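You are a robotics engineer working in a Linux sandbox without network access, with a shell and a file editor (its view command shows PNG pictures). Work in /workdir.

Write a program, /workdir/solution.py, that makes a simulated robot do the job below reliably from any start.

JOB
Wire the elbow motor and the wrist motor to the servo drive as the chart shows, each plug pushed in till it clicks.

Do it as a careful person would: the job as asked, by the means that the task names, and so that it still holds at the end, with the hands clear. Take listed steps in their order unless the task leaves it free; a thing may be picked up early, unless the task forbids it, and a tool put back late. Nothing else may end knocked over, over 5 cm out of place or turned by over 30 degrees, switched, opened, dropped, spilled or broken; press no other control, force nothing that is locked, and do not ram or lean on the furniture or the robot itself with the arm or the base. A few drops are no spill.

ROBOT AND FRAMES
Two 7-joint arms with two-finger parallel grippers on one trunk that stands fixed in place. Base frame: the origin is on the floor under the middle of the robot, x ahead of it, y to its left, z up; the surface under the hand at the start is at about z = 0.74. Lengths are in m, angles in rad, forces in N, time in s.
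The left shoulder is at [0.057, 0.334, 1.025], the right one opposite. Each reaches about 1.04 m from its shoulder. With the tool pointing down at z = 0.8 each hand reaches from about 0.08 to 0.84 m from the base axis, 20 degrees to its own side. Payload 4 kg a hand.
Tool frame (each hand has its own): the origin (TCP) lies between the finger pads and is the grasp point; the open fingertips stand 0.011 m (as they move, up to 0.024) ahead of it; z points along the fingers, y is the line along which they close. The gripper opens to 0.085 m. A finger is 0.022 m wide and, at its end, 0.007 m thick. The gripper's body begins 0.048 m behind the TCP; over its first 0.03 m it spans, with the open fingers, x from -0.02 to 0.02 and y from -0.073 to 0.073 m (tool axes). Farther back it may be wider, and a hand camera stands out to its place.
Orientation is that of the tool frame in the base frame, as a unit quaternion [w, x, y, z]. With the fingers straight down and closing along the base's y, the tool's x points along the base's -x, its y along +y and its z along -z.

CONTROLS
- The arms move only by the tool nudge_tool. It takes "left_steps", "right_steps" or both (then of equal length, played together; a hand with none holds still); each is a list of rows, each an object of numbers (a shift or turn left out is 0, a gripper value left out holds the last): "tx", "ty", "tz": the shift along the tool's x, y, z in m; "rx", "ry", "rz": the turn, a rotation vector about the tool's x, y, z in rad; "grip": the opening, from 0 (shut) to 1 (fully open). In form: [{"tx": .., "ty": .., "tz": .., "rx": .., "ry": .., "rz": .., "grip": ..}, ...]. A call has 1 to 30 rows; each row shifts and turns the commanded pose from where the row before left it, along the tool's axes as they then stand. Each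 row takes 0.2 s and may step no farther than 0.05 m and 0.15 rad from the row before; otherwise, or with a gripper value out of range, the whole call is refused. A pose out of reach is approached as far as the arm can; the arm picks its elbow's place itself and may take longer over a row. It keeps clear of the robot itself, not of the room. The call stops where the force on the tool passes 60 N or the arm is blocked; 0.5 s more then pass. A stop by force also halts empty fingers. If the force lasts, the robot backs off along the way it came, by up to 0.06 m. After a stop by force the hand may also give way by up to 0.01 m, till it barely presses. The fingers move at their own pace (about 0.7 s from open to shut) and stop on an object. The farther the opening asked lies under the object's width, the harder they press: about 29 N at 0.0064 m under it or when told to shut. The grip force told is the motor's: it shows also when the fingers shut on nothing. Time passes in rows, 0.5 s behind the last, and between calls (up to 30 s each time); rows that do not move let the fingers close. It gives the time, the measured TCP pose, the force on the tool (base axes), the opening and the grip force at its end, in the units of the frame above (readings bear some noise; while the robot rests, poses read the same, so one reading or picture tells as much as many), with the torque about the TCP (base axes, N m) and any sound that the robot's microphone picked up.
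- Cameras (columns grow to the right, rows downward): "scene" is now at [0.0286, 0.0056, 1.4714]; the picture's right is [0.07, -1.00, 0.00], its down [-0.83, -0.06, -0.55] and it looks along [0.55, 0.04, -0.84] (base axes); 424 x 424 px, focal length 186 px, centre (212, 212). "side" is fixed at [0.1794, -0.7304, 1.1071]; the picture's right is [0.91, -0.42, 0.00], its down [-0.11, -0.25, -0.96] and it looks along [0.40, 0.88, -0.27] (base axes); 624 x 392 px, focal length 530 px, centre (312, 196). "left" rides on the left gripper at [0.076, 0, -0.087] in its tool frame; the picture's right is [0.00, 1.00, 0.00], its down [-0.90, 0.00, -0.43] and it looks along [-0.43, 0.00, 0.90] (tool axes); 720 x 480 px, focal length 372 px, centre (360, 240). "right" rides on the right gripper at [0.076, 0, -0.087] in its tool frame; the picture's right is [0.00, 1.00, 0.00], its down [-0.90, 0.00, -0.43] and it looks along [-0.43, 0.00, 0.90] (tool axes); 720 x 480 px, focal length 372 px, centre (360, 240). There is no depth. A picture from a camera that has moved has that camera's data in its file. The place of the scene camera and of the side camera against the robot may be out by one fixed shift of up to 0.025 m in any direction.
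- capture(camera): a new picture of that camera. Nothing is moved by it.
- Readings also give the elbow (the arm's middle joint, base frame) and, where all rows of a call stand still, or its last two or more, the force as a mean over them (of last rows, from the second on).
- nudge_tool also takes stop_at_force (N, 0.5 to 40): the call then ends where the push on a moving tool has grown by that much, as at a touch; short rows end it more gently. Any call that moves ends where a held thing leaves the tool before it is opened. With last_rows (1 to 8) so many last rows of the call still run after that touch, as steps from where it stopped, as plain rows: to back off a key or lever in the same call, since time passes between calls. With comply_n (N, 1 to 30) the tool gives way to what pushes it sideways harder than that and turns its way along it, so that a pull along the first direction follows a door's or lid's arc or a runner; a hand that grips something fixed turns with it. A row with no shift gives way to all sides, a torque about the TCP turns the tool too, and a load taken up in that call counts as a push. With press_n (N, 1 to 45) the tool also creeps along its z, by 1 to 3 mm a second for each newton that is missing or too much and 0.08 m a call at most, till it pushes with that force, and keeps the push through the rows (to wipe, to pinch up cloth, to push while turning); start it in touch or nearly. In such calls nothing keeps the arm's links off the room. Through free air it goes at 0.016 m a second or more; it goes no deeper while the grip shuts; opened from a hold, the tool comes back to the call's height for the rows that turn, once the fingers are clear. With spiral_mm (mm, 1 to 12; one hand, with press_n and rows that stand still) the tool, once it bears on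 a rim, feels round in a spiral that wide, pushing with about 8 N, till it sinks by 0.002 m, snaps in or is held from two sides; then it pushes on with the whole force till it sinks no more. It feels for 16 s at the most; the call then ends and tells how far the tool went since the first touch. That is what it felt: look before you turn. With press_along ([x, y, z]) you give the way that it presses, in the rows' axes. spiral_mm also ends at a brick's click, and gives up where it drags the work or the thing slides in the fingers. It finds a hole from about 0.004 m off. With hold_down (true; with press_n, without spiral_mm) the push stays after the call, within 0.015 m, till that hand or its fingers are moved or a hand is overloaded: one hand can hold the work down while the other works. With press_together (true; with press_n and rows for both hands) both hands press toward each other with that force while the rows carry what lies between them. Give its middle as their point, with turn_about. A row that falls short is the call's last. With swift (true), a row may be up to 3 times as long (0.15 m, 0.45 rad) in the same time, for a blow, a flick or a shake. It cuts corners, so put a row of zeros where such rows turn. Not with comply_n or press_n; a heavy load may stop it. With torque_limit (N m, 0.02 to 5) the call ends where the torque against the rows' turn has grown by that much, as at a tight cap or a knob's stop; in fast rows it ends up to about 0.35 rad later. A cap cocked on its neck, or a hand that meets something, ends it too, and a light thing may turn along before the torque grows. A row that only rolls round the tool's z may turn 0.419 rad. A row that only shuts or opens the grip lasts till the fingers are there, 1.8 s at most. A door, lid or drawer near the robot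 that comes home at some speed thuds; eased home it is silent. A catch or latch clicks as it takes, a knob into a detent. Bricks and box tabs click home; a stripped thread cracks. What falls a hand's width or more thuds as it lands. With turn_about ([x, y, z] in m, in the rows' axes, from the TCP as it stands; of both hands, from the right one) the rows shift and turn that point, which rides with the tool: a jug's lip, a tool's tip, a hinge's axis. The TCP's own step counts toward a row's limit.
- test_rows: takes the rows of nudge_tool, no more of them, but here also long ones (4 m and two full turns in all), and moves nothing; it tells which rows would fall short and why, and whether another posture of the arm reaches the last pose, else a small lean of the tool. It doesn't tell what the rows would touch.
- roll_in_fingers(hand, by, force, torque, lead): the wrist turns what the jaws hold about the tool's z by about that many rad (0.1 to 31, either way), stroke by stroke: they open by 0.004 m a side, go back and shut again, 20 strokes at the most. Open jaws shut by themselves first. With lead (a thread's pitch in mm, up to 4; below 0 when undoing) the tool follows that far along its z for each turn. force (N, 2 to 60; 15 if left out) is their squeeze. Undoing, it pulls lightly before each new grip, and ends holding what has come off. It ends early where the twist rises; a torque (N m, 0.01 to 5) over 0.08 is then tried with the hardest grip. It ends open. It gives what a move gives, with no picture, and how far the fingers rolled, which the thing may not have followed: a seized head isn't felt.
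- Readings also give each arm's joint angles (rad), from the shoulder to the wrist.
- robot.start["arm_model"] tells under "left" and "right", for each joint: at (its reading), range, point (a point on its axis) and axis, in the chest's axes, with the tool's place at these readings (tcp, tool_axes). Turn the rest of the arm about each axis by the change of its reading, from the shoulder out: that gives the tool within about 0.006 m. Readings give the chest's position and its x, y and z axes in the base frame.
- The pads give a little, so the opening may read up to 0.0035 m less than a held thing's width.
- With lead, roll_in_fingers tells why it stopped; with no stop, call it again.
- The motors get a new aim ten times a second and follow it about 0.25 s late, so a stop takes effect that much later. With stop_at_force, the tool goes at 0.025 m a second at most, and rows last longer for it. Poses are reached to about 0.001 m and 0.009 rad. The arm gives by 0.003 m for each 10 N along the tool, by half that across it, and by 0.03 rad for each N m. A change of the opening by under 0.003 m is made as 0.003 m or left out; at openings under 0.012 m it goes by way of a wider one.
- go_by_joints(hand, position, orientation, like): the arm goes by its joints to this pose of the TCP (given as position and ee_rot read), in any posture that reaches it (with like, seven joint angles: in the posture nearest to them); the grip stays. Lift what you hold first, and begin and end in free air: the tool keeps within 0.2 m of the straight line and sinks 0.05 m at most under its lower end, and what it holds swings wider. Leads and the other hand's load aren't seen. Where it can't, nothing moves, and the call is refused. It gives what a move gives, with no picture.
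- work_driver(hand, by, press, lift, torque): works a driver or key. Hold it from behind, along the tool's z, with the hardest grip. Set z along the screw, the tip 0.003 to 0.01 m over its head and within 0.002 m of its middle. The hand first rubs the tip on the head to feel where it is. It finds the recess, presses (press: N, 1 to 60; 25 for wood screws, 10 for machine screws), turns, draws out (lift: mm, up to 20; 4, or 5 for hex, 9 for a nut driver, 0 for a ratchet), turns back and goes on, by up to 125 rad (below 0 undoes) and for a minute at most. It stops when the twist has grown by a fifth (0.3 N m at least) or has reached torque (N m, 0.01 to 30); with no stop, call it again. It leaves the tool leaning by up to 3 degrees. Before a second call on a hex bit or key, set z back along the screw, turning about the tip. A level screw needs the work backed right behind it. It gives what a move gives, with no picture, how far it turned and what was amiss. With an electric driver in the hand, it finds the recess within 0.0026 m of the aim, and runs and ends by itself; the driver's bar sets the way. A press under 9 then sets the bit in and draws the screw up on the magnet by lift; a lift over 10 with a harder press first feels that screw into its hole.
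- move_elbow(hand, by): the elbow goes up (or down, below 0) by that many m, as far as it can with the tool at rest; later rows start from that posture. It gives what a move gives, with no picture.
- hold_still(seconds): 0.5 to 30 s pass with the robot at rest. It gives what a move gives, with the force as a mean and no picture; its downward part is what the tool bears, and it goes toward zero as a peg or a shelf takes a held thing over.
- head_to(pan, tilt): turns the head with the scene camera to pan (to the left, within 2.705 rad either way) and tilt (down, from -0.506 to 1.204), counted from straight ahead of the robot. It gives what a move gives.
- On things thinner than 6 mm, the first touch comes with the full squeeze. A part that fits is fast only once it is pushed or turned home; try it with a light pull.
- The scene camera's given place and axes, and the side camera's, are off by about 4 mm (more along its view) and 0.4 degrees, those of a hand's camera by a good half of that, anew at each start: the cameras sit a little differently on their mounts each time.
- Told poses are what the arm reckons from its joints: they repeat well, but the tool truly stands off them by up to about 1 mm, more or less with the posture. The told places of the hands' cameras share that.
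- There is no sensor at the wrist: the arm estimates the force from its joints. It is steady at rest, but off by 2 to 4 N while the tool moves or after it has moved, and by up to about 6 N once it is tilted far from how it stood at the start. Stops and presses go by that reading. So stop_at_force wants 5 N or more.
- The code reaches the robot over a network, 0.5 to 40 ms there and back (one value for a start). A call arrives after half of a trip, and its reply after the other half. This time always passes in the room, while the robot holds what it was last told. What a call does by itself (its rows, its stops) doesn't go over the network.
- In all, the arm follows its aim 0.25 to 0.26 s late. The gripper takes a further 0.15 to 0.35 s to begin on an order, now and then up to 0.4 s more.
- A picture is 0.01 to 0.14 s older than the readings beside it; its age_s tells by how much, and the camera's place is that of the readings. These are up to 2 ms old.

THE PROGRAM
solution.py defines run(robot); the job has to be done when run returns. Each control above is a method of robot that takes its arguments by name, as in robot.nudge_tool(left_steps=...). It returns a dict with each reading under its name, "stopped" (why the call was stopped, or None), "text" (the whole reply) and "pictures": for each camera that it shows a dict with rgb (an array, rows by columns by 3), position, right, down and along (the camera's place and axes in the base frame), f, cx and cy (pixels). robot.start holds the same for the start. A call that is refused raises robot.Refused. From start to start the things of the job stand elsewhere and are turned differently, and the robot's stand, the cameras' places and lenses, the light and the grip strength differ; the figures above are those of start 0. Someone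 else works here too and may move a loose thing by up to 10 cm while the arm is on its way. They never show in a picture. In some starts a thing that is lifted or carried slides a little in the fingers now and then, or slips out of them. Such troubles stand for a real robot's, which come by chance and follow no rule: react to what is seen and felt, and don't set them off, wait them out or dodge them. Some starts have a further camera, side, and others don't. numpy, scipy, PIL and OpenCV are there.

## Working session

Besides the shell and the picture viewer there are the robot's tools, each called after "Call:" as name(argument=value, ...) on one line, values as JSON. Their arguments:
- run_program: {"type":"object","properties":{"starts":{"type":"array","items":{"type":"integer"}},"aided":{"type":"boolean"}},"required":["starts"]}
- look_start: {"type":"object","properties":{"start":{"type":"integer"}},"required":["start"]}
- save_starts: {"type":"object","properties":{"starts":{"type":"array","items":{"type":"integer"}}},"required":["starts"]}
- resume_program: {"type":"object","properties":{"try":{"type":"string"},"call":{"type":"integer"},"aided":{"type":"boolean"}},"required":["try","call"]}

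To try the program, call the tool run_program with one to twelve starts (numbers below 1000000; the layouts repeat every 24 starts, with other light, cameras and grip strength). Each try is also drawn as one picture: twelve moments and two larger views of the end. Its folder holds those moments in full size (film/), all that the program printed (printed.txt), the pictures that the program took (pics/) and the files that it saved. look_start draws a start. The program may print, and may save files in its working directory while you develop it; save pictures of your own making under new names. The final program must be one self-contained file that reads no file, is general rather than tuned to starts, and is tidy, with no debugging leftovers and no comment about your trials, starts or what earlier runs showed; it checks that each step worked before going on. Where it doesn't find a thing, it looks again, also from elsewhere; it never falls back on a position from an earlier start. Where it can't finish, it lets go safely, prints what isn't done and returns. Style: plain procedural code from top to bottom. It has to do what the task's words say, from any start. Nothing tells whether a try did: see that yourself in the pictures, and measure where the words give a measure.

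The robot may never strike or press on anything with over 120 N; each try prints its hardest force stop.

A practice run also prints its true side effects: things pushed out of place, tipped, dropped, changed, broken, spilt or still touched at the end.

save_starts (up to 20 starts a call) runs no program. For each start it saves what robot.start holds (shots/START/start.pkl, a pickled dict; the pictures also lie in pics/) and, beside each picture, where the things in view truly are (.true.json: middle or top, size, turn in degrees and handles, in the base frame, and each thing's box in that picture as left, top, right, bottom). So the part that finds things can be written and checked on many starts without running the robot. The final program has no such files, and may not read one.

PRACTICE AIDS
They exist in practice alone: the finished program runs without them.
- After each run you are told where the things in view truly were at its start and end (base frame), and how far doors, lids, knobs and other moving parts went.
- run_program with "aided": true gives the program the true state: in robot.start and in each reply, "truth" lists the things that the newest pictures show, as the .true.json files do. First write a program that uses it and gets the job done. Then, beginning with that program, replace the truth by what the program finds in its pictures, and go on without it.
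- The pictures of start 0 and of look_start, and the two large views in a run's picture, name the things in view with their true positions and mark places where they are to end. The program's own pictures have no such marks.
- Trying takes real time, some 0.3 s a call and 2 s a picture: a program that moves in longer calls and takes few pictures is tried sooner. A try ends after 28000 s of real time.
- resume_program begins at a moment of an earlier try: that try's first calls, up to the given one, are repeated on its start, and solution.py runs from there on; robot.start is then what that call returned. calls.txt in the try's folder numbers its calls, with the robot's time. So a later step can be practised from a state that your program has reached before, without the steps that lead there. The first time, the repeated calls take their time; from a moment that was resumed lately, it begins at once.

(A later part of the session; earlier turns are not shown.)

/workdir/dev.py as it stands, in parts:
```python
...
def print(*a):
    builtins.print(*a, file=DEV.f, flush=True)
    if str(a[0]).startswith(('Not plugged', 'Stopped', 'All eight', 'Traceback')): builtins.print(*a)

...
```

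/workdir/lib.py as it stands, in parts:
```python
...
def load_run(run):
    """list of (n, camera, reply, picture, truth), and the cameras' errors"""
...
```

Call:
run_program(starts=[1,2,3,4,6,7,8,11,12,13,14,15], aided=true)

```text
start 1: the program ran to its end; ended at 277 s after 192 calls; force stops 0; side effects: none; picture: runs/010_start1/film.png
truly, at the start (base frame, m): orange lead middle [0.366, 0.102, 0.742]; orange plug middle [0.436, 0.205, 0.749], turned -71.0 degrees; orange plug middle [0.479, 0.061, 0.75], turned -71.0 degrees; green lead middle [0.433, 0.006, 0.743]; green plug middle [0.482, 0.12, 0.748], turned -62.0 degrees; green plug middle [0.554, -0.018, 0.748], turned -62.0 degrees; orange lead middle [0.479, -0.134, 0.744]; orange plug middle [0.594, -0.089, 0.749], turned -107.0 degrees; orange plug middle [0.548, -0.238, 0.749], turned -107.0 degrees; green lead middle [0.4, -0.35, 0.743]; green plug middle [0.521, -0.32, 0.748], turned -115.0 degrees; green plug middle [0.454, -0.461, 0.748], turned -115.0 degrees
truly, at the end (base frame, m): orange lead middle [0.513, 0.084, 0.777]; orange plug middle [0.608, 0.16, 0.79], turned -90.0 degrees; orange plug middle [0.608, 0.005, 0.79], turned -90.0 degrees; green lead middle [0.519, 0.006, 0.781]; green plug middle [0.608, 0.11, 0.79], turned -90.0 degrees; green plug middle [0.608, -0.095, 0.79], turned -89.0 degrees; orange lead middle [0.52, -0.147, 0.78]; orange plug middle [0.608, -0.045, 0.791], turned -90.0 degrees; orange plug middle [0.608, -0.25, 0.791], turned -90.0 degrees; green lead middle [0.512, -0.222, 0.78]; green plug middle [0.608, -0.145, 0.79], turned -90.0 degrees; green plug middle [0.608, -0.3, 0.79], turned -90.0 degrees
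All eight plugs have clicked home.
3 5 7 tug 6 0 2 4 1 | elbow 1.20 real 605

start 2: the program ran to its end; ended at 258 s after 188 calls; force stops 0; side effects: none; picture: runs/010_start2/film.png
truly, at the start (base frame, m): orange lead middle [0.333, 0.383, 0.744]; orange plug middle [0.454, 0.409, 0.749], turned -117.0 degrees; orange plug middle [0.383, 0.27, 0.749], turned -117.0 degrees; green lead middle [0.344, 0.13, 0.743]; green plug middle [0.454, 0.186, 0.748], turned -102.0 degrees; green plug middle [0.422, 0.033, 0.748], turned -102.0 degrees; orange lead middle [0.383, -0.006, 0.745]; orange plug middle [0.429, 0.109, 0.749], turned -59.0 degrees; orange plug middle [0.505, -0.025, 0.749], turned -61.0 degrees; green lead middle [0.348, -0.265, 0.743]; green plug middle [0.471, -0.256, 0.748], turned -125.0 degrees; green plug middle [0.382, -0.384, 0.748], turned -125.0 degrees; wiring chart middle [0.779, -0.011, 0.873], turned -96.0 degrees
truly, at the end (base frame, m): orange lead middle [0.413, 0.182, 0.777]; orange plug middle [0.508, 0.26, 0.79], turned -90.0 degrees; orange plug middle [0.508, 0.105, 0.79], turned -90.0 degrees; green lead middle [0.421, 0.106, 0.775]; green plug middle [0.508, 0.21, 0.79], turned -90.0 degrees; green plug middle [0.508, 0.005, 0.79], turned -90.0 degrees; orange lead middle [0.421, -0.046, 0.777]; orange plug middle [0.508, 0.055, 0.79], turned -90.0 degrees; orange plug middle [0.508, -0.15, 0.79], turned -90.0 degrees; green lead middle [0.412, -0.122, 0.777]; green plug middle [0.508, -0.045, 0.79], turned -90.0 degrees; green plug middle [0.508, -0.2, 0.79], turned -90.0 degrees
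All eight plugs have clicked home.
tug 4 1 3 6 2 0 5 7 | elbow 1.24 real 607

start 3: the program ran to its end; ended at 250 s after 174 calls; force stops 0; side effects: none; picture: runs/010_start3/film.png
truly, at the start (base frame, m): orange lead middle [0.467, 0.321, 0.744]; orange plug middle [0.581, 0.369, 0.749], turned -106.0 degrees; orange plug middle [0.537, 0.219, 0.749], turned -106.0 degrees; green lead middle [0.374, 0.014, 0.743]; green plug middle [0.484, 0.071, 0.748], turned -101.0 degrees; green plug middle [0.452, -0.082, 0.749], turned -102.0 degrees; orange lead middle [0.429, -0.091, 0.744]; orange plug middle [0.539, -0.033, 0.749], turned -100.0 degrees; orange plug middle [0.508, -0.185, 0.749], turned -101.0 degrees; green lead middle [0.373, -0.325, 0.742]; green plug middle [0.459, -0.237, 0.748], turned -83.0 degrees; green plug middle [0.478, -0.39, 0.748], turned -83.0 degrees
truly, at the end (base frame, m): orange lead middle [0.512, 0.132, 0.778]; orange plug middle [0.608, 0.21, 0.79], turned -90.0 degrees; orange plug middle [0.608, 0.055, 0.79], turned -90.0 degrees; green lead middle [0.52, 0.056, 0.778]; green plug middle [0.608, 0.16, 0.79], turned -90.0 degrees; green plug middle [0.608, -0.045, 0.79], turned -90.0 degrees; orange lead middle [0.52, -0.097, 0.777]; orange plug middle [0.608, 0.005, 0.79], turned -90.0 degrees; orange plug middle [0.608, -0.2, 0.791], turned -90.0 degrees; green lead middle [0.512, -0.171, 0.778]; green plug middle [0.608, -0.095, 0.79], turned -90.0 degrees; green plug middle [0.608, -0.25, 0.79], turned -90.0 degrees
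All eight plugs have clicked home.
3 4 6 1 2 0 5 7 | elbow 1.20 real 551

start 4: the program ran to its end; ended at 244 s after 174 calls; force stops 0; side effects: none; picture: runs/010_start4/film.png
truly, at the start (base frame, m): orange lead middle [0.37, 0.427, 0.744]; orange plug middle [0.487, 0.465, 0.749], turned -111.0 degrees; orange plug middle [0.431, 0.319, 0.749], turned -111.0 degrees; green lead middle [0.349, 0.143, 0.745]; green plug middle [0.463, 0.194, 0.748], turned -103.0 degrees; green plug middle [0.421, 0.045, 0.748], turned -105.0 degrees; orange lead middle [0.357, 0.092, 0.744]; orange plug middle [0.48, 0.106, 0.749], turned -123.0 degrees; orange plug middle [0.396, -0.026, 0.749], turned -123.0 degrees; green lead middle [0.359, -0.169, 0.743]; green plug middle [0.444, -0.08, 0.748], turned -83.0 degrees; green plug middle [0.464, -0.234, 0.748], turned -83.0 degrees; wiring chart middle [0.848, 0.162, 0.873], turned -82.0 degrees
truly, at the end (base frame, m): orange lead middle [0.412, 0.182, 0.783]; orange plug middle [0.508, 0.26, 0.79], turned -90.0 degrees; orange plug middle [0.508, 0.105, 0.79], turned -90.0 degrees; green lead middle [0.419, 0.107, 0.783]; green plug middle [0.508, 0.21, 0.79], turned -90.0 degrees; green plug middle [0.508, 0.005, 0.79], turned -90.0 degrees; orange lead middle [0.42, -0.047, 0.781]; orange plug middle [0.508, 0.055, 0.79], turned -90.0 degrees; orange plug middle [0.508, -0.15, 0.79], turned -90.0 degrees; green lead middle [0.413, -0.122, 0.776]; green plug middle [0.508, -0.045, 0.79], turned -90.0 degrees; green plug middle [0.508, -0.2, 0.79], turned -90.0 degrees
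All eight plugs have clicked home.
4 1 3 6 2 0 5 7 | elbow 1.18 real 554

start 6: the program ran to its end; ended at 305 s after 198 calls; force stops 0; side effects: none; picture: runs/010_start6/film.png
truly, at the start (base frame, m): orange lead middle [0.399, 0.35, 0.744]; orange plug middle [0.515, 0.394, 0.749], turned -108.0 degrees; orange plug middle [0.466, 0.245, 0.749], turned -108.0 degrees; green lead middle [0.402, 0.095, 0.743]; green plug middle [0.502, 0.17, 0.748], turned -93.0 degrees; green plug middle [0.494, 0.014, 0.748], turned -90.0 degrees; orange lead middle [0.425, -0.032, 0.745]; orange plug middle [0.484, 0.079, 0.749], turned -64.0 degrees; orange plug middle [0.54, -0.059, 0.749], turned -61.0 degrees; green lead middle [0.349, -0.357, 0.743]; green plug middle [0.438, -0.272, 0.748], turned -85.0 degrees; green plug middle [0.452, -0.426, 0.748], turned -85.0 degrees; wiring chart middle [0.854, -0.058, 0.873], turned -80.0 degrees
truly, at the end (base frame, m): orange lead middle [0.462, 0.132, 0.779]; orange plug middle [0.558, 0.21, 0.79], turned -90.0 degrees; orange plug middle [0.558, 0.055, 0.79], turned -90.0 degrees; green lead middle [0.47, 0.057, 0.779]; green plug middle [0.558, 0.16, 0.79], turned -90.0 degrees; green plug middle [0.558, -0.045, 0.79], turned -90.0 degrees; orange lead middle [0.471, -0.096, 0.776]; orange plug middle [0.558, 0.005, 0.79], turned -90.0 degrees; orange plug middle [0.558, -0.2, 0.79], turned -90.0 degrees; green lead middle [0.462, -0.172, 0.778]; green plug middle [0.558, -0.095, 0.79], turned -90.0 degrees; green plug middle [0.558, -0.25, 0.79], turned -90.0 degrees
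All eight plugs have clicked home.
3 tug tug 6 4 1 2 0 spiral 5 7 | elbow 1.22 real 668

start 7: the program ran to its end; ended at 265 s after 187 calls; force stops 0; side effects: none; picture: runs/010_start7/film.png
truly, at the start (base frame, m): orange lead middle [0.425, 0.26, 0.744]; orange plug middle [0.485, 0.368, 0.749], turned -68.0 degrees; orange plug middle [0.543, 0.224, 0.749], turned -68.0 degrees; green lead middle [0.379, -0.044, 0.743]; green plug middle [0.461, 0.05, 0.748], turned -80.0 degrees; green plug middle [0.488, -0.104, 0.748], turned -80.0 degrees; orange lead middle [0.301, -0.176, 0.744]; orange plug middle [0.371, -0.074, 0.749], turned -73.0 degrees; orange plug middle [0.416, -0.223, 0.749], turned -73.0 degrees; green lead middle [0.312, -0.347, 0.743]; green plug middle [0.43, -0.308, 0.748], turned -111.0 degrees; green plug middle [0.375, -0.454, 0.748], turned -110.0 degrees; wiring chart middle [0.836, 0.034, 0.873], turned -95.0 degrees
truly, at the end (base frame, m): orange lead middle [0.412, 0.082, 0.779]; orange plug middle [0.508, 0.16, 0.791], turned -89.0 degrees; orange plug middle [0.508, 0.005, 0.79], turned -90.0 degrees; green lead middle [0.42, 0.007, 0.776]; green plug middle [0.508, 0.11, 0.79], turned -90.0 degrees; green plug middle [0.508, -0.095, 0.79], turned -90.0 degrees; orange lead middle [0.42, -0.148, 0.781]; orange plug middle [0.508, -0.045, 0.79], turned -90.0 degrees; orange plug middle [0.508, -0.25, 0.79], turned -90.0 degrees; green lead middle [0.412, -0.221, 0.781]; green plug middle [0.508, -0.145, 0.79], turned -90.0 degrees; green plug middle [0.508, -0.3, 0.79], turned -90.0 degrees
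All eight plugs have clicked home.
tug 4 5 7 6 3 1 2 0 | elbow 1.25 real 582

start 8: the program ran to its end; ended at 254 s after 179 calls; force stops 0; side effects: none; picture: runs/010_start8/film.png
truly, at the start (base frame, m): orange lead middle [0.26, 0.101, 0.738]; orange plug middle [0.337, 0.196, 0.749], turned -77.0 degrees; orange plug middle [0.37, 0.047, 0.749], turned -77.0 degrees; green lead middle [0.362, 0.089, 0.743]; green plug middle [0.48, 0.128, 0.748], turned -111.0 degrees; green plug middle [0.424, -0.018, 0.748], turned -111.0 degrees; orange lead middle [0.314, -0.203, 0.744]; orange plug middle [0.35, -0.084, 0.749], turned -56.0 degrees; orange plug middle [0.438, -0.213, 0.749], turned -56.0 degrees; green lead middle [0.277, -0.383, 0.742]; green plug middle [0.374, -0.306, 0.748], turned -90.0 degrees; green plug middle [0.374, -0.461, 0.748], turned -90.0 degrees; wiring chart middle [0.829, 0.024, 0.873], turned -85.0 degrees
truly, at the end (base frame, m): orange lead middle [0.412, 0.082, 0.779]; orange plug middle [0.508, 0.16, 0.79], turned -90.0 degrees; orange plug middle [0.508, 0.005, 0.79], turned -89.0 degrees; green lead middle [0.419, 0.007, 0.779]; green plug middle [0.508, 0.11, 0.79], turned -89.0 degrees; green plug middle [0.508, -0.095, 0.79], turned -90.0 degrees; orange lead middle [0.421, -0.146, 0.777]; orange plug middle [0.508, -0.045, 0.79], turned -90.0 degrees; orange plug middle [0.508, -0.25, 0.79], turned -90.0 degrees; green lead middle [0.412, -0.222, 0.78]; green plug middle [0.508, -0.145, 0.79], turned -90.0 degrees; green plug middle [0.508, -0.3, 0.79], turned -90.0 degrees
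All eight plugs have clicked home.
5 7 3 6 4 2 1 0 | elbow 1.21 real 573

start 11: the program ran to its end; ended at 242 s after 176 calls; force stops 0; side effects: none; picture: runs/010_start11/film.png
truly, at the start (base frame, m): orange lead middle [0.418, 0.421, 0.744]; orange plug middle [0.539, 0.445, 0.749], turned -118.0 degrees; orange plug middle [0.466, 0.307, 0.749], turned -118.0 degrees; green lead middle [0.368, 0.12, 0.743]; green plug middle [0.455, 0.209, 0.748], turned -83.0 degrees; green plug middle [0.473, 0.054, 0.748], turned -83.0 degrees; orange lead middle [0.317, 0.036, 0.745]; orange plug middle [0.423, 0.099, 0.75], turned -98.0 degrees; orange plug middle [0.402, -0.054, 0.749], turned -98.0 degrees; green lead middle [0.376, -0.298, 0.743]; green plug middle [0.494, -0.258, 0.748], turned -110.0 degrees; green plug middle [0.44, -0.405, 0.748], turned -110.0 degrees
truly, at the end (base frame, m): orange lead middle [0.412, 0.182, 0.778]; orange plug middle [0.508, 0.26, 0.79], turned -90.0 degrees; orange plug middle [0.508, 0.105, 0.79], turned -89.0 degrees; green lead middle [0.42, 0.107, 0.777]; green plug middle [0.508, 0.21, 0.79], turned -90.0 degrees; green plug middle [0.508, 0.005, 0.79], turned -91.0 degrees; orange lead middle [0.42, -0.046, 0.779]; orange plug middle [0.508, 0.055, 0.79], turned -90.0 degrees; orange plug middle [0.508, -0.15, 0.79], turned -90.0 degrees; green lead middle [0.412, -0.122, 0.779]; green plug middle [0.508, -0.045, 0.79], turned -90.0 degrees; green plug middle [0.508, -0.2, 0.79], turned -90.0 degrees
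All eight plugs have clicked home.
4 1 3 6 2 0 5 7 | elbow 1.25 real 571

start 12: the program ran to its end; ended at 265 s after 186 calls; force stops 0; side effects: none; picture: runs/010_start12/film.png
truly, at the start (base frame, m): orange lead middle [0.482, 0.263, 0.744]; orange plug middle [0.558, 0.36, 0.749], turned -77.0 degrees; orange plug middle [0.593, 0.208, 0.749], turned -77.0 degrees; green lead middle [0.43, -0.06, 0.742]; green plug middle [0.533, 0.008, 0.748], turned -95.0 degrees; green plug middle [0.519, -0.147, 0.748], turned -95.0 degrees; orange lead middle [0.539, -0.159, 0.744]; orange plug middle [0.656, -0.1, 0.749], turned -105.0 degrees; orange plug middle [0.616, -0.25, 0.749], turned -105.0 degrees; green lead middle [0.472, -0.354, 0.743]; green plug middle [0.592, -0.321, 0.748], turned -113.0 degrees; green plug middle [0.53, -0.464, 0.748], turned -113.0 degrees
truly, at the end (base frame, m): orange lead middle [0.562, 0.082, 0.779]; orange plug middle [0.658, 0.16, 0.79], turned -89.0 degrees; orange plug middle [0.658, 0.005, 0.79], turned -90.0 degrees; green lead middle [0.57, 0.006, 0.777]; green plug middle [0.658, 0.11, 0.79], turned -90.0 degrees; green plug middle [0.658, -0.095, 0.79], turned -90.0 degrees; orange lead middle [0.569, -0.153, 0.775]; orange plug middle [0.658, -0.045, 0.79], turned -90.0 degrees; orange plug middle [0.658, -0.25, 0.79], turned -90.0 degrees; green lead middle [0.562, -0.221, 0.778]; green plug middle [0.658, -0.145, 0.79], turned -90.0 degrees; green plug middle [0.658, -0.3, 0.79], turned -90.0 degrees
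All eight plugs have clicked home.
tug 3 4 6 1 2 0 5 7 | elbow 1.18 real 579

start 13: the program ran to its end; ended at 285 s after 188 calls; force stops 0; side effects: none; picture: runs/010_start13/film.png
truly, at the start (base frame, m): orange lead middle [0.38, 0.387, 0.741]; orange plug middle [0.496, 0.426, 0.749], turned -110.0 degrees; orange plug middle [0.443, 0.281, 0.749], turned -110.0 degrees; green lead middle [0.38, 0.038, 0.744]; green plug middle [0.469, 0.122, 0.748], turned -86.0 degrees; green plug middle [0.483, -0.032, 0.749], turned -86.0 degrees; orange lead middle [0.437, -0.051, 0.744]; orange plug middle [0.557, -0.021, 0.749], turned -115.0 degrees; orange plug middle [0.492, -0.162, 0.749], turned -115.0 degrees; green lead middle [0.441, -0.368, 0.743]; green plug middle [0.488, -0.253, 0.748], turned -61.0 degrees; green plug middle [0.563, -0.39, 0.748], turned -61.0 degrees
truly, at the end (base frame, m): orange lead middle [0.513, 0.182, 0.776]; orange plug middle [0.608, 0.26, 0.79], turned -89.0 degrees; orange plug middle [0.608, 0.105, 0.79], turned -90.0 degrees; green lead middle [0.52, 0.106, 0.78]; green plug middle [0.608, 0.21, 0.79], turned -89.0 degrees; green plug middle [0.608, 0.005, 0.79], turned -90.0 degrees; orange lead middle [0.52, -0.049, 0.781]; orange plug middle [0.608, 0.055, 0.79], turned -89.0 degrees; orange plug middle [0.608, -0.15, 0.79], turned -90.0 degrees; green lead middle [0.512, -0.122, 0.781]; green plug middle [0.608, -0.045, 0.79], turned -90.0 degrees; green plug middle [0.608, -0.2, 0.79], turned -90.0 degrees
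All eight plugs have clicked home.
2 0 4 1 tug 6 3 5 7 | elbow 1.20 real 616

start 14: the program ran to its end; ended at 328 s after 213 calls; force stops 0; side effects: none; picture: runs/010_start14/film.png
truly, at the start (base frame, m): orange lead middle [0.549, 0.44, 0.744]; orange plug middle [0.672, 0.443, 0.749], turned -127.0 degrees; orange plug middle [0.578, 0.319, 0.749], turned -127.0 degrees; green lead middle [0.48, 0.153, 0.743]; green plug middle [0.588, 0.214, 0.748], turned -100.0 degrees; green plug middle [0.562, 0.06, 0.748], turned -100.0 degrees; orange lead middle [0.513, -0.087, 0.744]; orange plug middle [0.607, -0.007, 0.749], turned -88.0 degrees; orange plug middle [0.611, -0.163, 0.749], turned -88.0 degrees; green lead middle [0.53, -0.33, 0.743]; green plug middle [0.585, -0.219, 0.748], turned -65.0 degrees; green plug middle [0.65, -0.361, 0.748], turned -65.0 degrees
truly, at the end (base frame, m): orange lead middle [0.562, 0.182, 0.782]; orange plug middle [0.658, 0.26, 0.79], turned -90.0 degrees; orange plug middle [0.658, 0.105, 0.79], turned -90.0 degrees; green lead middle [0.569, 0.108, 0.78]; green plug middle [0.658, 0.21, 0.79], turned -90.0 degrees; green plug middle [0.658, 0.005, 0.79], turned -90.0 degrees; orange lead middle [0.57, -0.049, 0.778]; orange plug middle [0.658, 0.055, 0.79], turned -90.0 degrees; orange plug middle [0.658, -0.15, 0.791], turned -90.0 degrees; green lead middle [0.562, -0.121, 0.778]; green plug middle [0.658, -0.045, 0.789], turned -91.0 degrees; green plug middle [0.658, -0.2, 0.79], turned -90.0 degrees
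All eight plugs have clicked home.
2 0 spiral spiral spiral STOP#84 3FAIL#86 6 5 7 3 1 4 | elbow 1.07 real 736

start 15: the program ran to its end; ended at 299 s after 197 calls; force stops 0; side effects: none; picture: runs/010_start15/film.png
truly, at the start (base frame, m): orange lead middle [0.408, 0.196, 0.744]; orange plug middle [0.506, 0.272, 0.749], turned -91.0 degrees; orange plug middle [0.503, 0.116, 0.749], turned -91.0 degrees; green lead middle [0.407, -0.052, 0.743]; green plug middle [0.481, 0.046, 0.748], turned -75.0 degrees; green plug middle [0.519, -0.105, 0.748], turned -77.0 degrees; orange lead middle [0.424, -0.154, 0.745]; orange plug middle [0.485, -0.051, 0.749], turned -72.0 degrees; orange plug middle [0.545, -0.195, 0.749], turned -73.0 degrees; green lead middle [0.395, -0.349, 0.743]; green plug middle [0.499, -0.283, 0.748], turned -96.0 degrees; green plug middle [0.482, -0.437, 0.748], turned -96.0 degrees
truly, at the end (base frame, m): orange lead middle [0.512, 0.032, 0.777]; orange plug middle [0.608, 0.11, 0.79], turned -90.0 degrees; orange plug middle [0.608, -0.045, 0.79], turned -90.0 degrees; green lead middle [0.518, -0.043, 0.776]; green plug middle [0.608, 0.059, 0.79], turned -88.0 degrees; green plug middle [0.608, -0.144, 0.79], turned -92.0 degrees; orange lead middle [0.52, -0.196, 0.781]; orange plug middle [0.608, -0.095, 0.79], turned -90.0 degrees; orange plug middle [0.608, -0.3, 0.79], turned -91.0 degrees; green lead middle [0.513, -0.272, 0.776]; green plug middle [0.608, -0.195, 0.79], turned -90.0 degrees; green plug middle [0.608, -0.35, 0.79], turned -89.0 degrees
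All eight plugs have clicked home.
4 1 2 0 5 tug 7 tug 3 6 | elbow 1.18 real 681
```

```bash
cd /workdir; awk '/^WIRE 0/,/^WIRE 3 False/' runs/010_start14/dev.txt | cut -c1-250; echo; grep -B12 -A6 spiral_mm runs/010_start6/dev.txt | cut -c1-220
```

```text
WIRE 0 True
SURVEY #48 real 168s 0o>1 S0 | 1o>0 S2 | 2o>3 [-71, -194, 7] 2 | 3o>2 [-76, -37, 9] 2 | 4g>5 [-121, 32, 8] -10 | 5g>4 [-95, 186, 8] -11 | 6g>7 [-32, -395, 10] 26 | 7g>6 [-97, -254, 5] 25
MOVES [(1.28, 3, 3), (1.59, 2, 6), (1.92, 7, 5), (2.23, 6, 7), (2.35, 4, 4), (2.78, 5, 1)]
  again left [ 0.6005 -0.0073  0.7498  0.0314 -0.0018] d [ 0.1 -0.9  2.9] err [-0.  -0.1  0.7] yaw -0 tilt 90
   #52 t72.2 l1 [0.6011, -0.0078, 0.8259] F [0.5, -1.2, -1.8] w 0.0348 el 1.2   
   #53 t75.2 l3 [0.6002, -0.0072, 0.7655] F [0.3, -1.4, 1.6] w 0.0348 el 1.17 {'stop_at_force': 10}  
   #54 t76.2 l1 [0.6002, -0.0072, 0.7656] F [0.2, -1.4, 1.5] w 0.0189 el 1.17   
   #55 t77.0 l1 [0.6001, -0.0071, 0.7676] F [1.9, -1.2, -0.1] w 0.0189 el 1.17 {'stop_at_force': 12}  
   #56 t80.0 l2 [0.6002, -0.007, 0.8305] F [0.7, -1.5, -1.2] w 0.0184 el 1.2 {'stop_at_force': 12}  
   #57 t83.2 l2 [0.6287, 0.0553, 0.8301] F [3.3, -4.4, 0.0] w 0.0184 el 1.2 {'stop_at_force': 12}  
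   #58 t84.8 l1 [0.6279, 0.0552, 0.8033] F [-0.2, -1.8, 1.0] w 0.0184 el 1.19 {'stop_at_force': 12}  
  held [ 0.7 -0.1 -8.3] [-0.2 17.2] share 0.98 nose [0.6628 0.0548 0.7896] err [ 0.1 -0.1  0. ] yaw -3 tilt 107
  ring [0.6757 0.0545 0.7892] [-0.4 -0.9  1.2] share 0.86
   #60 t86.7 l5 [0.6346, 0.0552, 0.8124] F [1.0, -2.6, 0.0] w 0.0184 el 1.1   
  held [-0.  -0.3 -0.2] [0.1 2. ] share 0.93 nose [0.6639 0.0549 0.79  ] err [-0.1 -0.2  0. ] yaw 0 tilt 90
  ring [0.675  0.0544 0.7894] [-0.7 -0.1  0.2] share 1.00
   #62 t87.8 l1 [0.6398, 0.0551, 0.8135] F [-0.3, -0.9, 0.9] w 0.0184 el 1.08   
   #63 t88.5 l3 [0.6397, 0.055, 0.813] F [0.6, -0.8, 0.2] w 0.0184 el 1.08   
   #64 t101.0 l3 [0.642, 0.0559, 0.8125] F [1.5, -2.5, -1.2] w 0.0184 el 1.07 {'press_n': 10, 'spiral_mm': 4}  
   #65 t102.2 l4 [0.6282, 0.0559, 0.8126] F [1.3, -2.4, -1.1] w 0.0184 el 1.11   
   #66 t103.0 l1 [0.634, 0.0544, 0.8131] F [1.5, -1.8, -0.3] w 0.0184 el 1.08   
  held [ 0.1 -0.1 -0.2] [-0.2 -0.4] share 0.88 nose [0.6626 0.0539 0.7892] err [-0.4 -1.  -0.6] yaw -0 tilt 88
  ring [0.6755 0.0545 0.7888] [-0.7 -1.   0.8] share 1.00
   #68 t104.0 l1 [0.6365, 0.0552, 0.8125] F [1.8, -1.3, -0.1] w 0.0184 el 1.07   
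   #69 t104.9 l4 [0.6393, 0.0562, 0.8124] F [2.8, -0.6, 0.0] w 0.0184 el 1.07   
   #70 t117.4 l3 [0.6406, 0.0565, 0.8122] F [-0.3, -1.8, -1.2] w 0.0184 el 1.08 {'press_n': 10, 'spiral_mm': 4}  
   #71 t119.0 l4 [0.6261, 0.0561, 0.8126] F [2.3, -3.3, 0.8] w 0.0184 el 1.11   
   #72 t119.8 l1 [0.6354, 0.0547, 0.8122] F [0.4, -3.3, 1.3] w 0.0184 el 1.08   
  held [ 1.2 -0.3 -0.6] [-0.2 11. ] share 0.56 nose [0.6647 0.0539 0.7947] err [ 1.3 -1.   0.2] yaw -0 tilt 88
  ring [0.6753 0.0543 0.789 ] [-0.8 -1.1  0.9] share 1.00
   #74 t121.4 l4 [0.6321, 0.0565, 0.812] F [1.0, -4.2, -0.5] w 0.0184 el 1.07   
  held [-1.1  0.5  0.1] [-0.2 -2. ] share 0.81 nose [0.6605 0.0562 0.7867] err [ 0.5 -0.7 -0.3] yaw -0 tilt 87
  ring [0.6749 0.0546 0.7893] [-0.3  0.3  0.3] share 1.00
   #76 t122.4 l1 [0.6418, 0.0549, 0.8135] F [1.6, -2.0, -1.0] w 0.0184 el 1.08   
   #77 t123.1 l2 [0.6418, 0.0548, 0.8134] F [0.9, -2.4, -0.8] w 0.0184 el 1.08   
   #78 t135.6 l3 [0.6438, 0.0556, 0.8131] F [-0.4, -1.1, -0.7] w 0.0184 el 1.08 {'press_n': 10, 'spiral_mm': 4}  
   #79 t137.1 l4 [0.6301, 0.0556, 0.8137] F [0.0, -2.2, -1.6] w 0.0184 el 1.11   
   #80 t137.8 l1 [0.6343, 0.0543, 0.8134] F [0.4, -1.8, -1.3] w 0.0184 el 1.09   
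   #81 t139.3 l3 [0.628, 0.0558, 0.8043] F [1.7, -2.1, 0.3] w 0.0184 el 1.2 {'stop_at_force': 12}  
   #82 t140.8 l1 [0.6282, 0.0556, 0.829] F [0.1, -1.8, -2.0] w 0.0184 el 1.21 {'stop_at_force': 12}  
   #83 t144.0 l2 [0.5996, -0.0071, 0.8299] F [0.4, -1.6, -0.9] w 0.0184 el 1.21 {'stop_at_force': 12}  
   #84 t147.4 l2 [0.6018, -0.0071, 0.775] F [0.9, -0.7, 1.8] w 0.018 el 1.18 {'stop_at_force': 12} stopped in row 2 (left hand): the force on the tool changed by as much as was asked; the commanded pose now lies on the row's line, as far along as the
   #85 t148.5 l1 [0.601, -0.0073, 0.7749] F [-0.6, -0.6, 1.9] w 0.032 el 1.18   
   #86 t150.2 l6 [0.5999, -0.0079, 0.8994] F [0.5, -4.0, -0.4] w 0.032 el 1.24   
WIRE 3 False

  again right [ 0.4311 -0.2719  0.7484  0.096  -0.0196] d [0.5 0.6 0.2] err [-0.5  0.7  0.3] yaw 0 tilt 90
   #160 t229.2 r1 [0.4312, -0.2716, 0.8251] F [-0.7, -1.0, -0.1] w 0.032 el 1.32   
   #161 t232.1 r3 [0.4304, -0.2717, 0.7665] F [-0.2, -1.2, -0.7] w 0.032 el 1.29 {'stop_at_force': 10}  
   #162 t233.2 r1 [0.4311, -0.2718, 0.7668] F [0.1, -1.8, -0.7] w 0.016 el 1.29   
   #163 t233.9 r1 [0.4312, -0.2717, 0.7688] F [0.3, -1.2, -1.4] w 0.016 el 1.29 {'stop_at_force': 12}  
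   #164 t237.0 r2 [0.4314, -0.2721, 0.8336] F [-1.8, -0.2, -3.0] w 0.016 el 1.33 {'stop_at_force': 12}  
   #165 t245.5 r5 [0.5263, -0.0962, 0.8306] F [-0.6, -1.5, -1.6] w 0.016 el 1.26 {'stop_at_force': 12}  
   #166 t246.9 r1 [0.5266, -0.0954, 0.8069] F [0.1, -1.8, -0.9] w 0.016 el 1.26 {'stop_at_force': 12}  
  held [-0.3  0.1  0.7] [-0.3  0.2] share 0.97 nose [ 0.5618 -0.0955  0.7893] err [-0.2  0.6  1.2] yaw -0 tilt 90
  ring [ 0.5758 -0.0946  0.7903] [1.6 1.2 2.1] share 0.92
   #168 t247.9 r1 [0.5384, -0.0952, 0.8075] F [-1.2, -0.5, -1.9] w 0.016 el 1.25   
   #169 t248.8 r2 [0.5425, -0.0946, 0.8087] F [-6.8, -2.7, -0.3] w 0.016 el 1.25   
   #170 t265.5 r3 [0.5474, -0.0953, 0.8094] F [-8.6, -0.6, -0.8] w 0.016 el 1.25 {'press_n': 10, 'spiral_mm': 4}  {'the right tool went since the first touch': [0.0049, -0.0005, 0.0006]}
   #171 t266.4 r2 [0.5517, -0.0951, 0.809] F [-12.4, -1.4, 0.2] w 0.016 el 1.25   {'heard': 'snap'}
   #172 t267.1 r1 [0.5516, -0.0952, 0.8088] F [-4.7, -0.1, -2.1] w 0.016 el 1.25   
   #173 t268.7 r1 [0.5516, -0.0952, 0.8089] F [-0.3, -0.9, -1.4] w 0.0304 el 1.25   
   #174 t270.0 r4 [0.554, -0.0965, 0.9017] F [-1.1, -1.3, -3.2] w 0.0304 el 1.29   
WIRE 5 True
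SURVEY #177 real 599s 0o>1 S0 | 1o>0 S2 | 2o>3 S3 | 3o>2 S6 | 4g>5 S1 | 5g>4 S4 | 6g>7 S5 | 7g>6 [-129, -315, 10] -59
```

```bash
cd /workdir; cat > sm.py <<'EOF'
"""anomalies in the dev logs of a batch"""
import sys,glob,re,numpy as np
for d in sorted(glob.glob(f'/workdir/runs/{sys.argv[1]}_*'),key=lambda d:int(d.split('start')[1])):
    out=[];n=0;prev=None
    for l in open(d+'/dev.txt'):
        m=re.match(r'\s+#(\d+)',l)
        if m: n=int(m[1])
        if l.startswith('  held'):
            a=re.findall(r'\[([^\]]*)\]',l); dv=np.array(a[0].split(),float); ang=np.array(a[1].split(),float); sh=float(re.search(r'share (\S+)',l)[1])
            err=np.array(a[3].split(),float) if len(a)>3 else np.zeros(3)
            if abs(dv).max()>3 or abs(ang[1])>6 or sh<.7 or abs(err).max()>2: out.append(f'#{n} held d{dv.tolist()} p{ang[1]} sh{sh} e{err.tolist()}')
        if l.startswith('  ring') and float(l.split()[-1])<.5: out.append(f'#{n} ring {l.split()[-1]}')
        if l.startswith('  again') and 'None' in l: out.append(f'#{n} again None')
        if l.startswith('SURVEY') and ('?' in l or l.count('|')!=7): out.append(l[:11]+' unsure')
        if ' test ' in l: out.append(f'#{n} short')
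        if m and 'heard' in l and "'snap'" not in l: out.append(f"#{n} {l[l.index('heard'):].strip()[:40]}")
        if m and 'stopped' in l: out.append(f"#{n} {l[l.index('stopped'):][:110]}")
        if m and ' F [' in l:
            F=np.array(eval(re.search(r'F (\[[^\]]*\])',l)[1]))
            if np.linalg.norm(F)>26: out.append(f'#{n} F{F.tolist()}')
    if out: print(d.split('_')[-1],'; '.join(out))
EOF
python3 sm.py 010
```

```text
start1 #17 held d[2.9, -0.7, -3.9] p2.4 sh1.0 e[1.6, -0.6, -2.3]; #40 held d[2.7, 0.8, -3.9] p1.5 sh0.95 e[0.7, -0.3, -1.8]; #95 held d[2.6, -0.8, -3.8] p1.3 sh0.97 e[0.7, -0.7, -1.4]
start2 #154 held d[-1.2, -0.4, -1.3] p6.8 sh1.0 e[0.2, -0.2, 0.6]
start3 #121 held d[0.5, 0.1, -3.6] p0.2 sh1.0 e[0.4, -0.5, 0.4]
start8 #163 held d[-3.7, -0.8, -5.3] p3.8 sh0.7 e[-6.1, -0.3, 6.0]; #165 held d[6.0, 0.4, -7.0] p13.2 sh0.83 e[0.1, 0.2, 0.1]
start11 #0 ring 0.49; #0 ring 0.49; #143 held d[1.6, -1.0, -2.1] p2.5 sh0.97 e[2.5, -0.2, -1.7]
start14 #58 held d[0.7, -0.1, -8.3] p17.2 sh0.98 e[0.1, -0.1, 0.0]; #72 held d[1.2, -0.3, -0.6] p11.0 sh0.56 e[1.3, -1.0, 0.2]; #84 stopped in row 2 (left hand): the force on the tool changed by as much as was asked; the commanded pose now li
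start15 #186 held d[1.3, -0.3, -3.2] p0.5 sh0.97 e[0.4, 0.4, -0.0]
```

```bash
cd /workdir; awk '/^SURVEY #15/,/^WIRE 0/' runs/010_start8/dev.txt | cut -c1-200 | tail -26; cat > t16.py <<'EOF'
from lib import *
ims=[]
for a in sys.argv[1:]:
    run,n=a.split(':'); L,E,row=load_run(run); e=[e for e in L if e[0]==int(n)][0]
    ims.append(cv2.imread(e[3]['file'])[60:400,200:520][::-1,::-1])
cv2.imwrite('v/a.jpg',np.hstack(ims))
EOF
python3 t16.py 010_start8:164 010_start8:166 010_start14:59 010_start14:61 010_start14:73
```

```text
MOVES [(0.0, 3, 0)]
  again left [ 0.3305  0.1935  0.7541  1.0763 -0.0988] d [-2.6  1.5 -3.9] err [-2.5 -1.9  4.5] yaw 1 tilt 90
   #157 t223.6 l1 [0.3309, 0.1936, 0.8274] F [-0.3, -0.3, 1.0] w 0.0348 el 1.4   
   #158 t226.5 l4 [0.3303, 0.1932, 0.7672] F [-0.3, 0.0, 1.0] w 0.0348 el 1.37 {'stop_at_force': 10}  
   #159 t227.8 l1 [0.3305, 0.1929, 0.7678] F [-0.1, -0.4, 0.5] w 0.0176 el 1.37   
   #160 t229.2 l1 [0.3304, 0.1929, 0.7701] F [-0.6, -1.4, 1.5] w 0.0176 el 1.37 {'stop_at_force': 12}  
   #161 t232.1 l2 [0.3298, 0.1931, 0.829] F [-1.3, 1.0, 0.4] w 0.0176 el 1.4 {'stop_at_force': 12}  
   #162 t238.6 l8 [0.4769, 0.162, 0.8284] F [-0.9, 0.8, -0.2] w 0.0176 el 1.31 {'stop_at_force': 12}  
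   #163 t240.8 l1 [0.4766, 0.1611, 0.8045] F [-0.5, -0.9, 0.0] w 0.0176 el 1.3 {'stop_at_force': 12}  
  held [-3.7 -0.8 -5.3] [0.8 3.8] share 0.70 nose [0.5088 0.1611 0.7879] err [-6.1 -0.3  6. ] yaw 6 tilt 108
  ring [0.5256 0.1602 0.7902] [ 1.4 -1.7  0.4] share 0.83
   #165 t242.1 l2 [0.4824, 0.1602, 0.8083] F [-2.2, 0.6, 0.9] w 0.0176 el 1.28   
  held [ 6.   0.4 -7. ] [ 0.2 13.2] share 0.83 nose [0.5184 0.1603 0.7907] err [0.1 0.2 0.1] yaw 4 tilt 104
  ring [0.5255 0.1604 0.7903] [-0.1  0.1  0. ] share 0.75
   #167 t243.7 l4 [0.4827, 0.16, 0.8154] F [-0.6, -0.4, -0.1] w 0.0176 el 1.24   
  held [-0.3 -0.3 -0.6] [0.5 2.5] share 0.85 nose [0.5136 0.16   0.7909] err [ 0.6 -0.3 -0.4] yaw -1 tilt 91
  ring [0.5251 0.1603 0.7901] [-0.4 -0.1 -0.2] share 0.98
   #169 t244.7 l1 [0.4921, 0.1604, 0.8156] F [0.1, -0.2, -0.7] w 0.0176 el 1.23   
   #170 t245.6 l2 [0.4993, 0.1602, 0.8165] F [-2.7, 0.3, 1.3] w 0.0176 el 1.22   
   #171 t246.5 l2 [0.504, 0.1605, 0.8169] F [-11.9, -0.5, 3.5] w 0.0176 el 1.22   
   #172 t247.2 l1 [0.5055, 0.1604, 0.8164] F [-17.0, 0.8, 3.6] w 0.0176 el 1.22   
   #173 t247.9 l1 [0.5093, 0.1601, 0.8163] F [-14.8, -0.7, 2.6] w 0.0176 el 1.21   {'heard': 'snap'}
   #174 t248.6 l1 [0.5089, 0.1601, 0.816] F [-3.2, -2.4, -0.2] w 0.0176 el 1.22   
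   #175 t249.7 l1 [0.5102, 0.1609, 0.8159] F [-1.5, -2.0, 0.3] w 0.0317 el 1.22   
   #176 t251.7 l4 [0.5095, 0.161, 0.899] F [-0.8, 0.0, 0.2] w 0.0317 el 1.26   
WIRE 0 True
```

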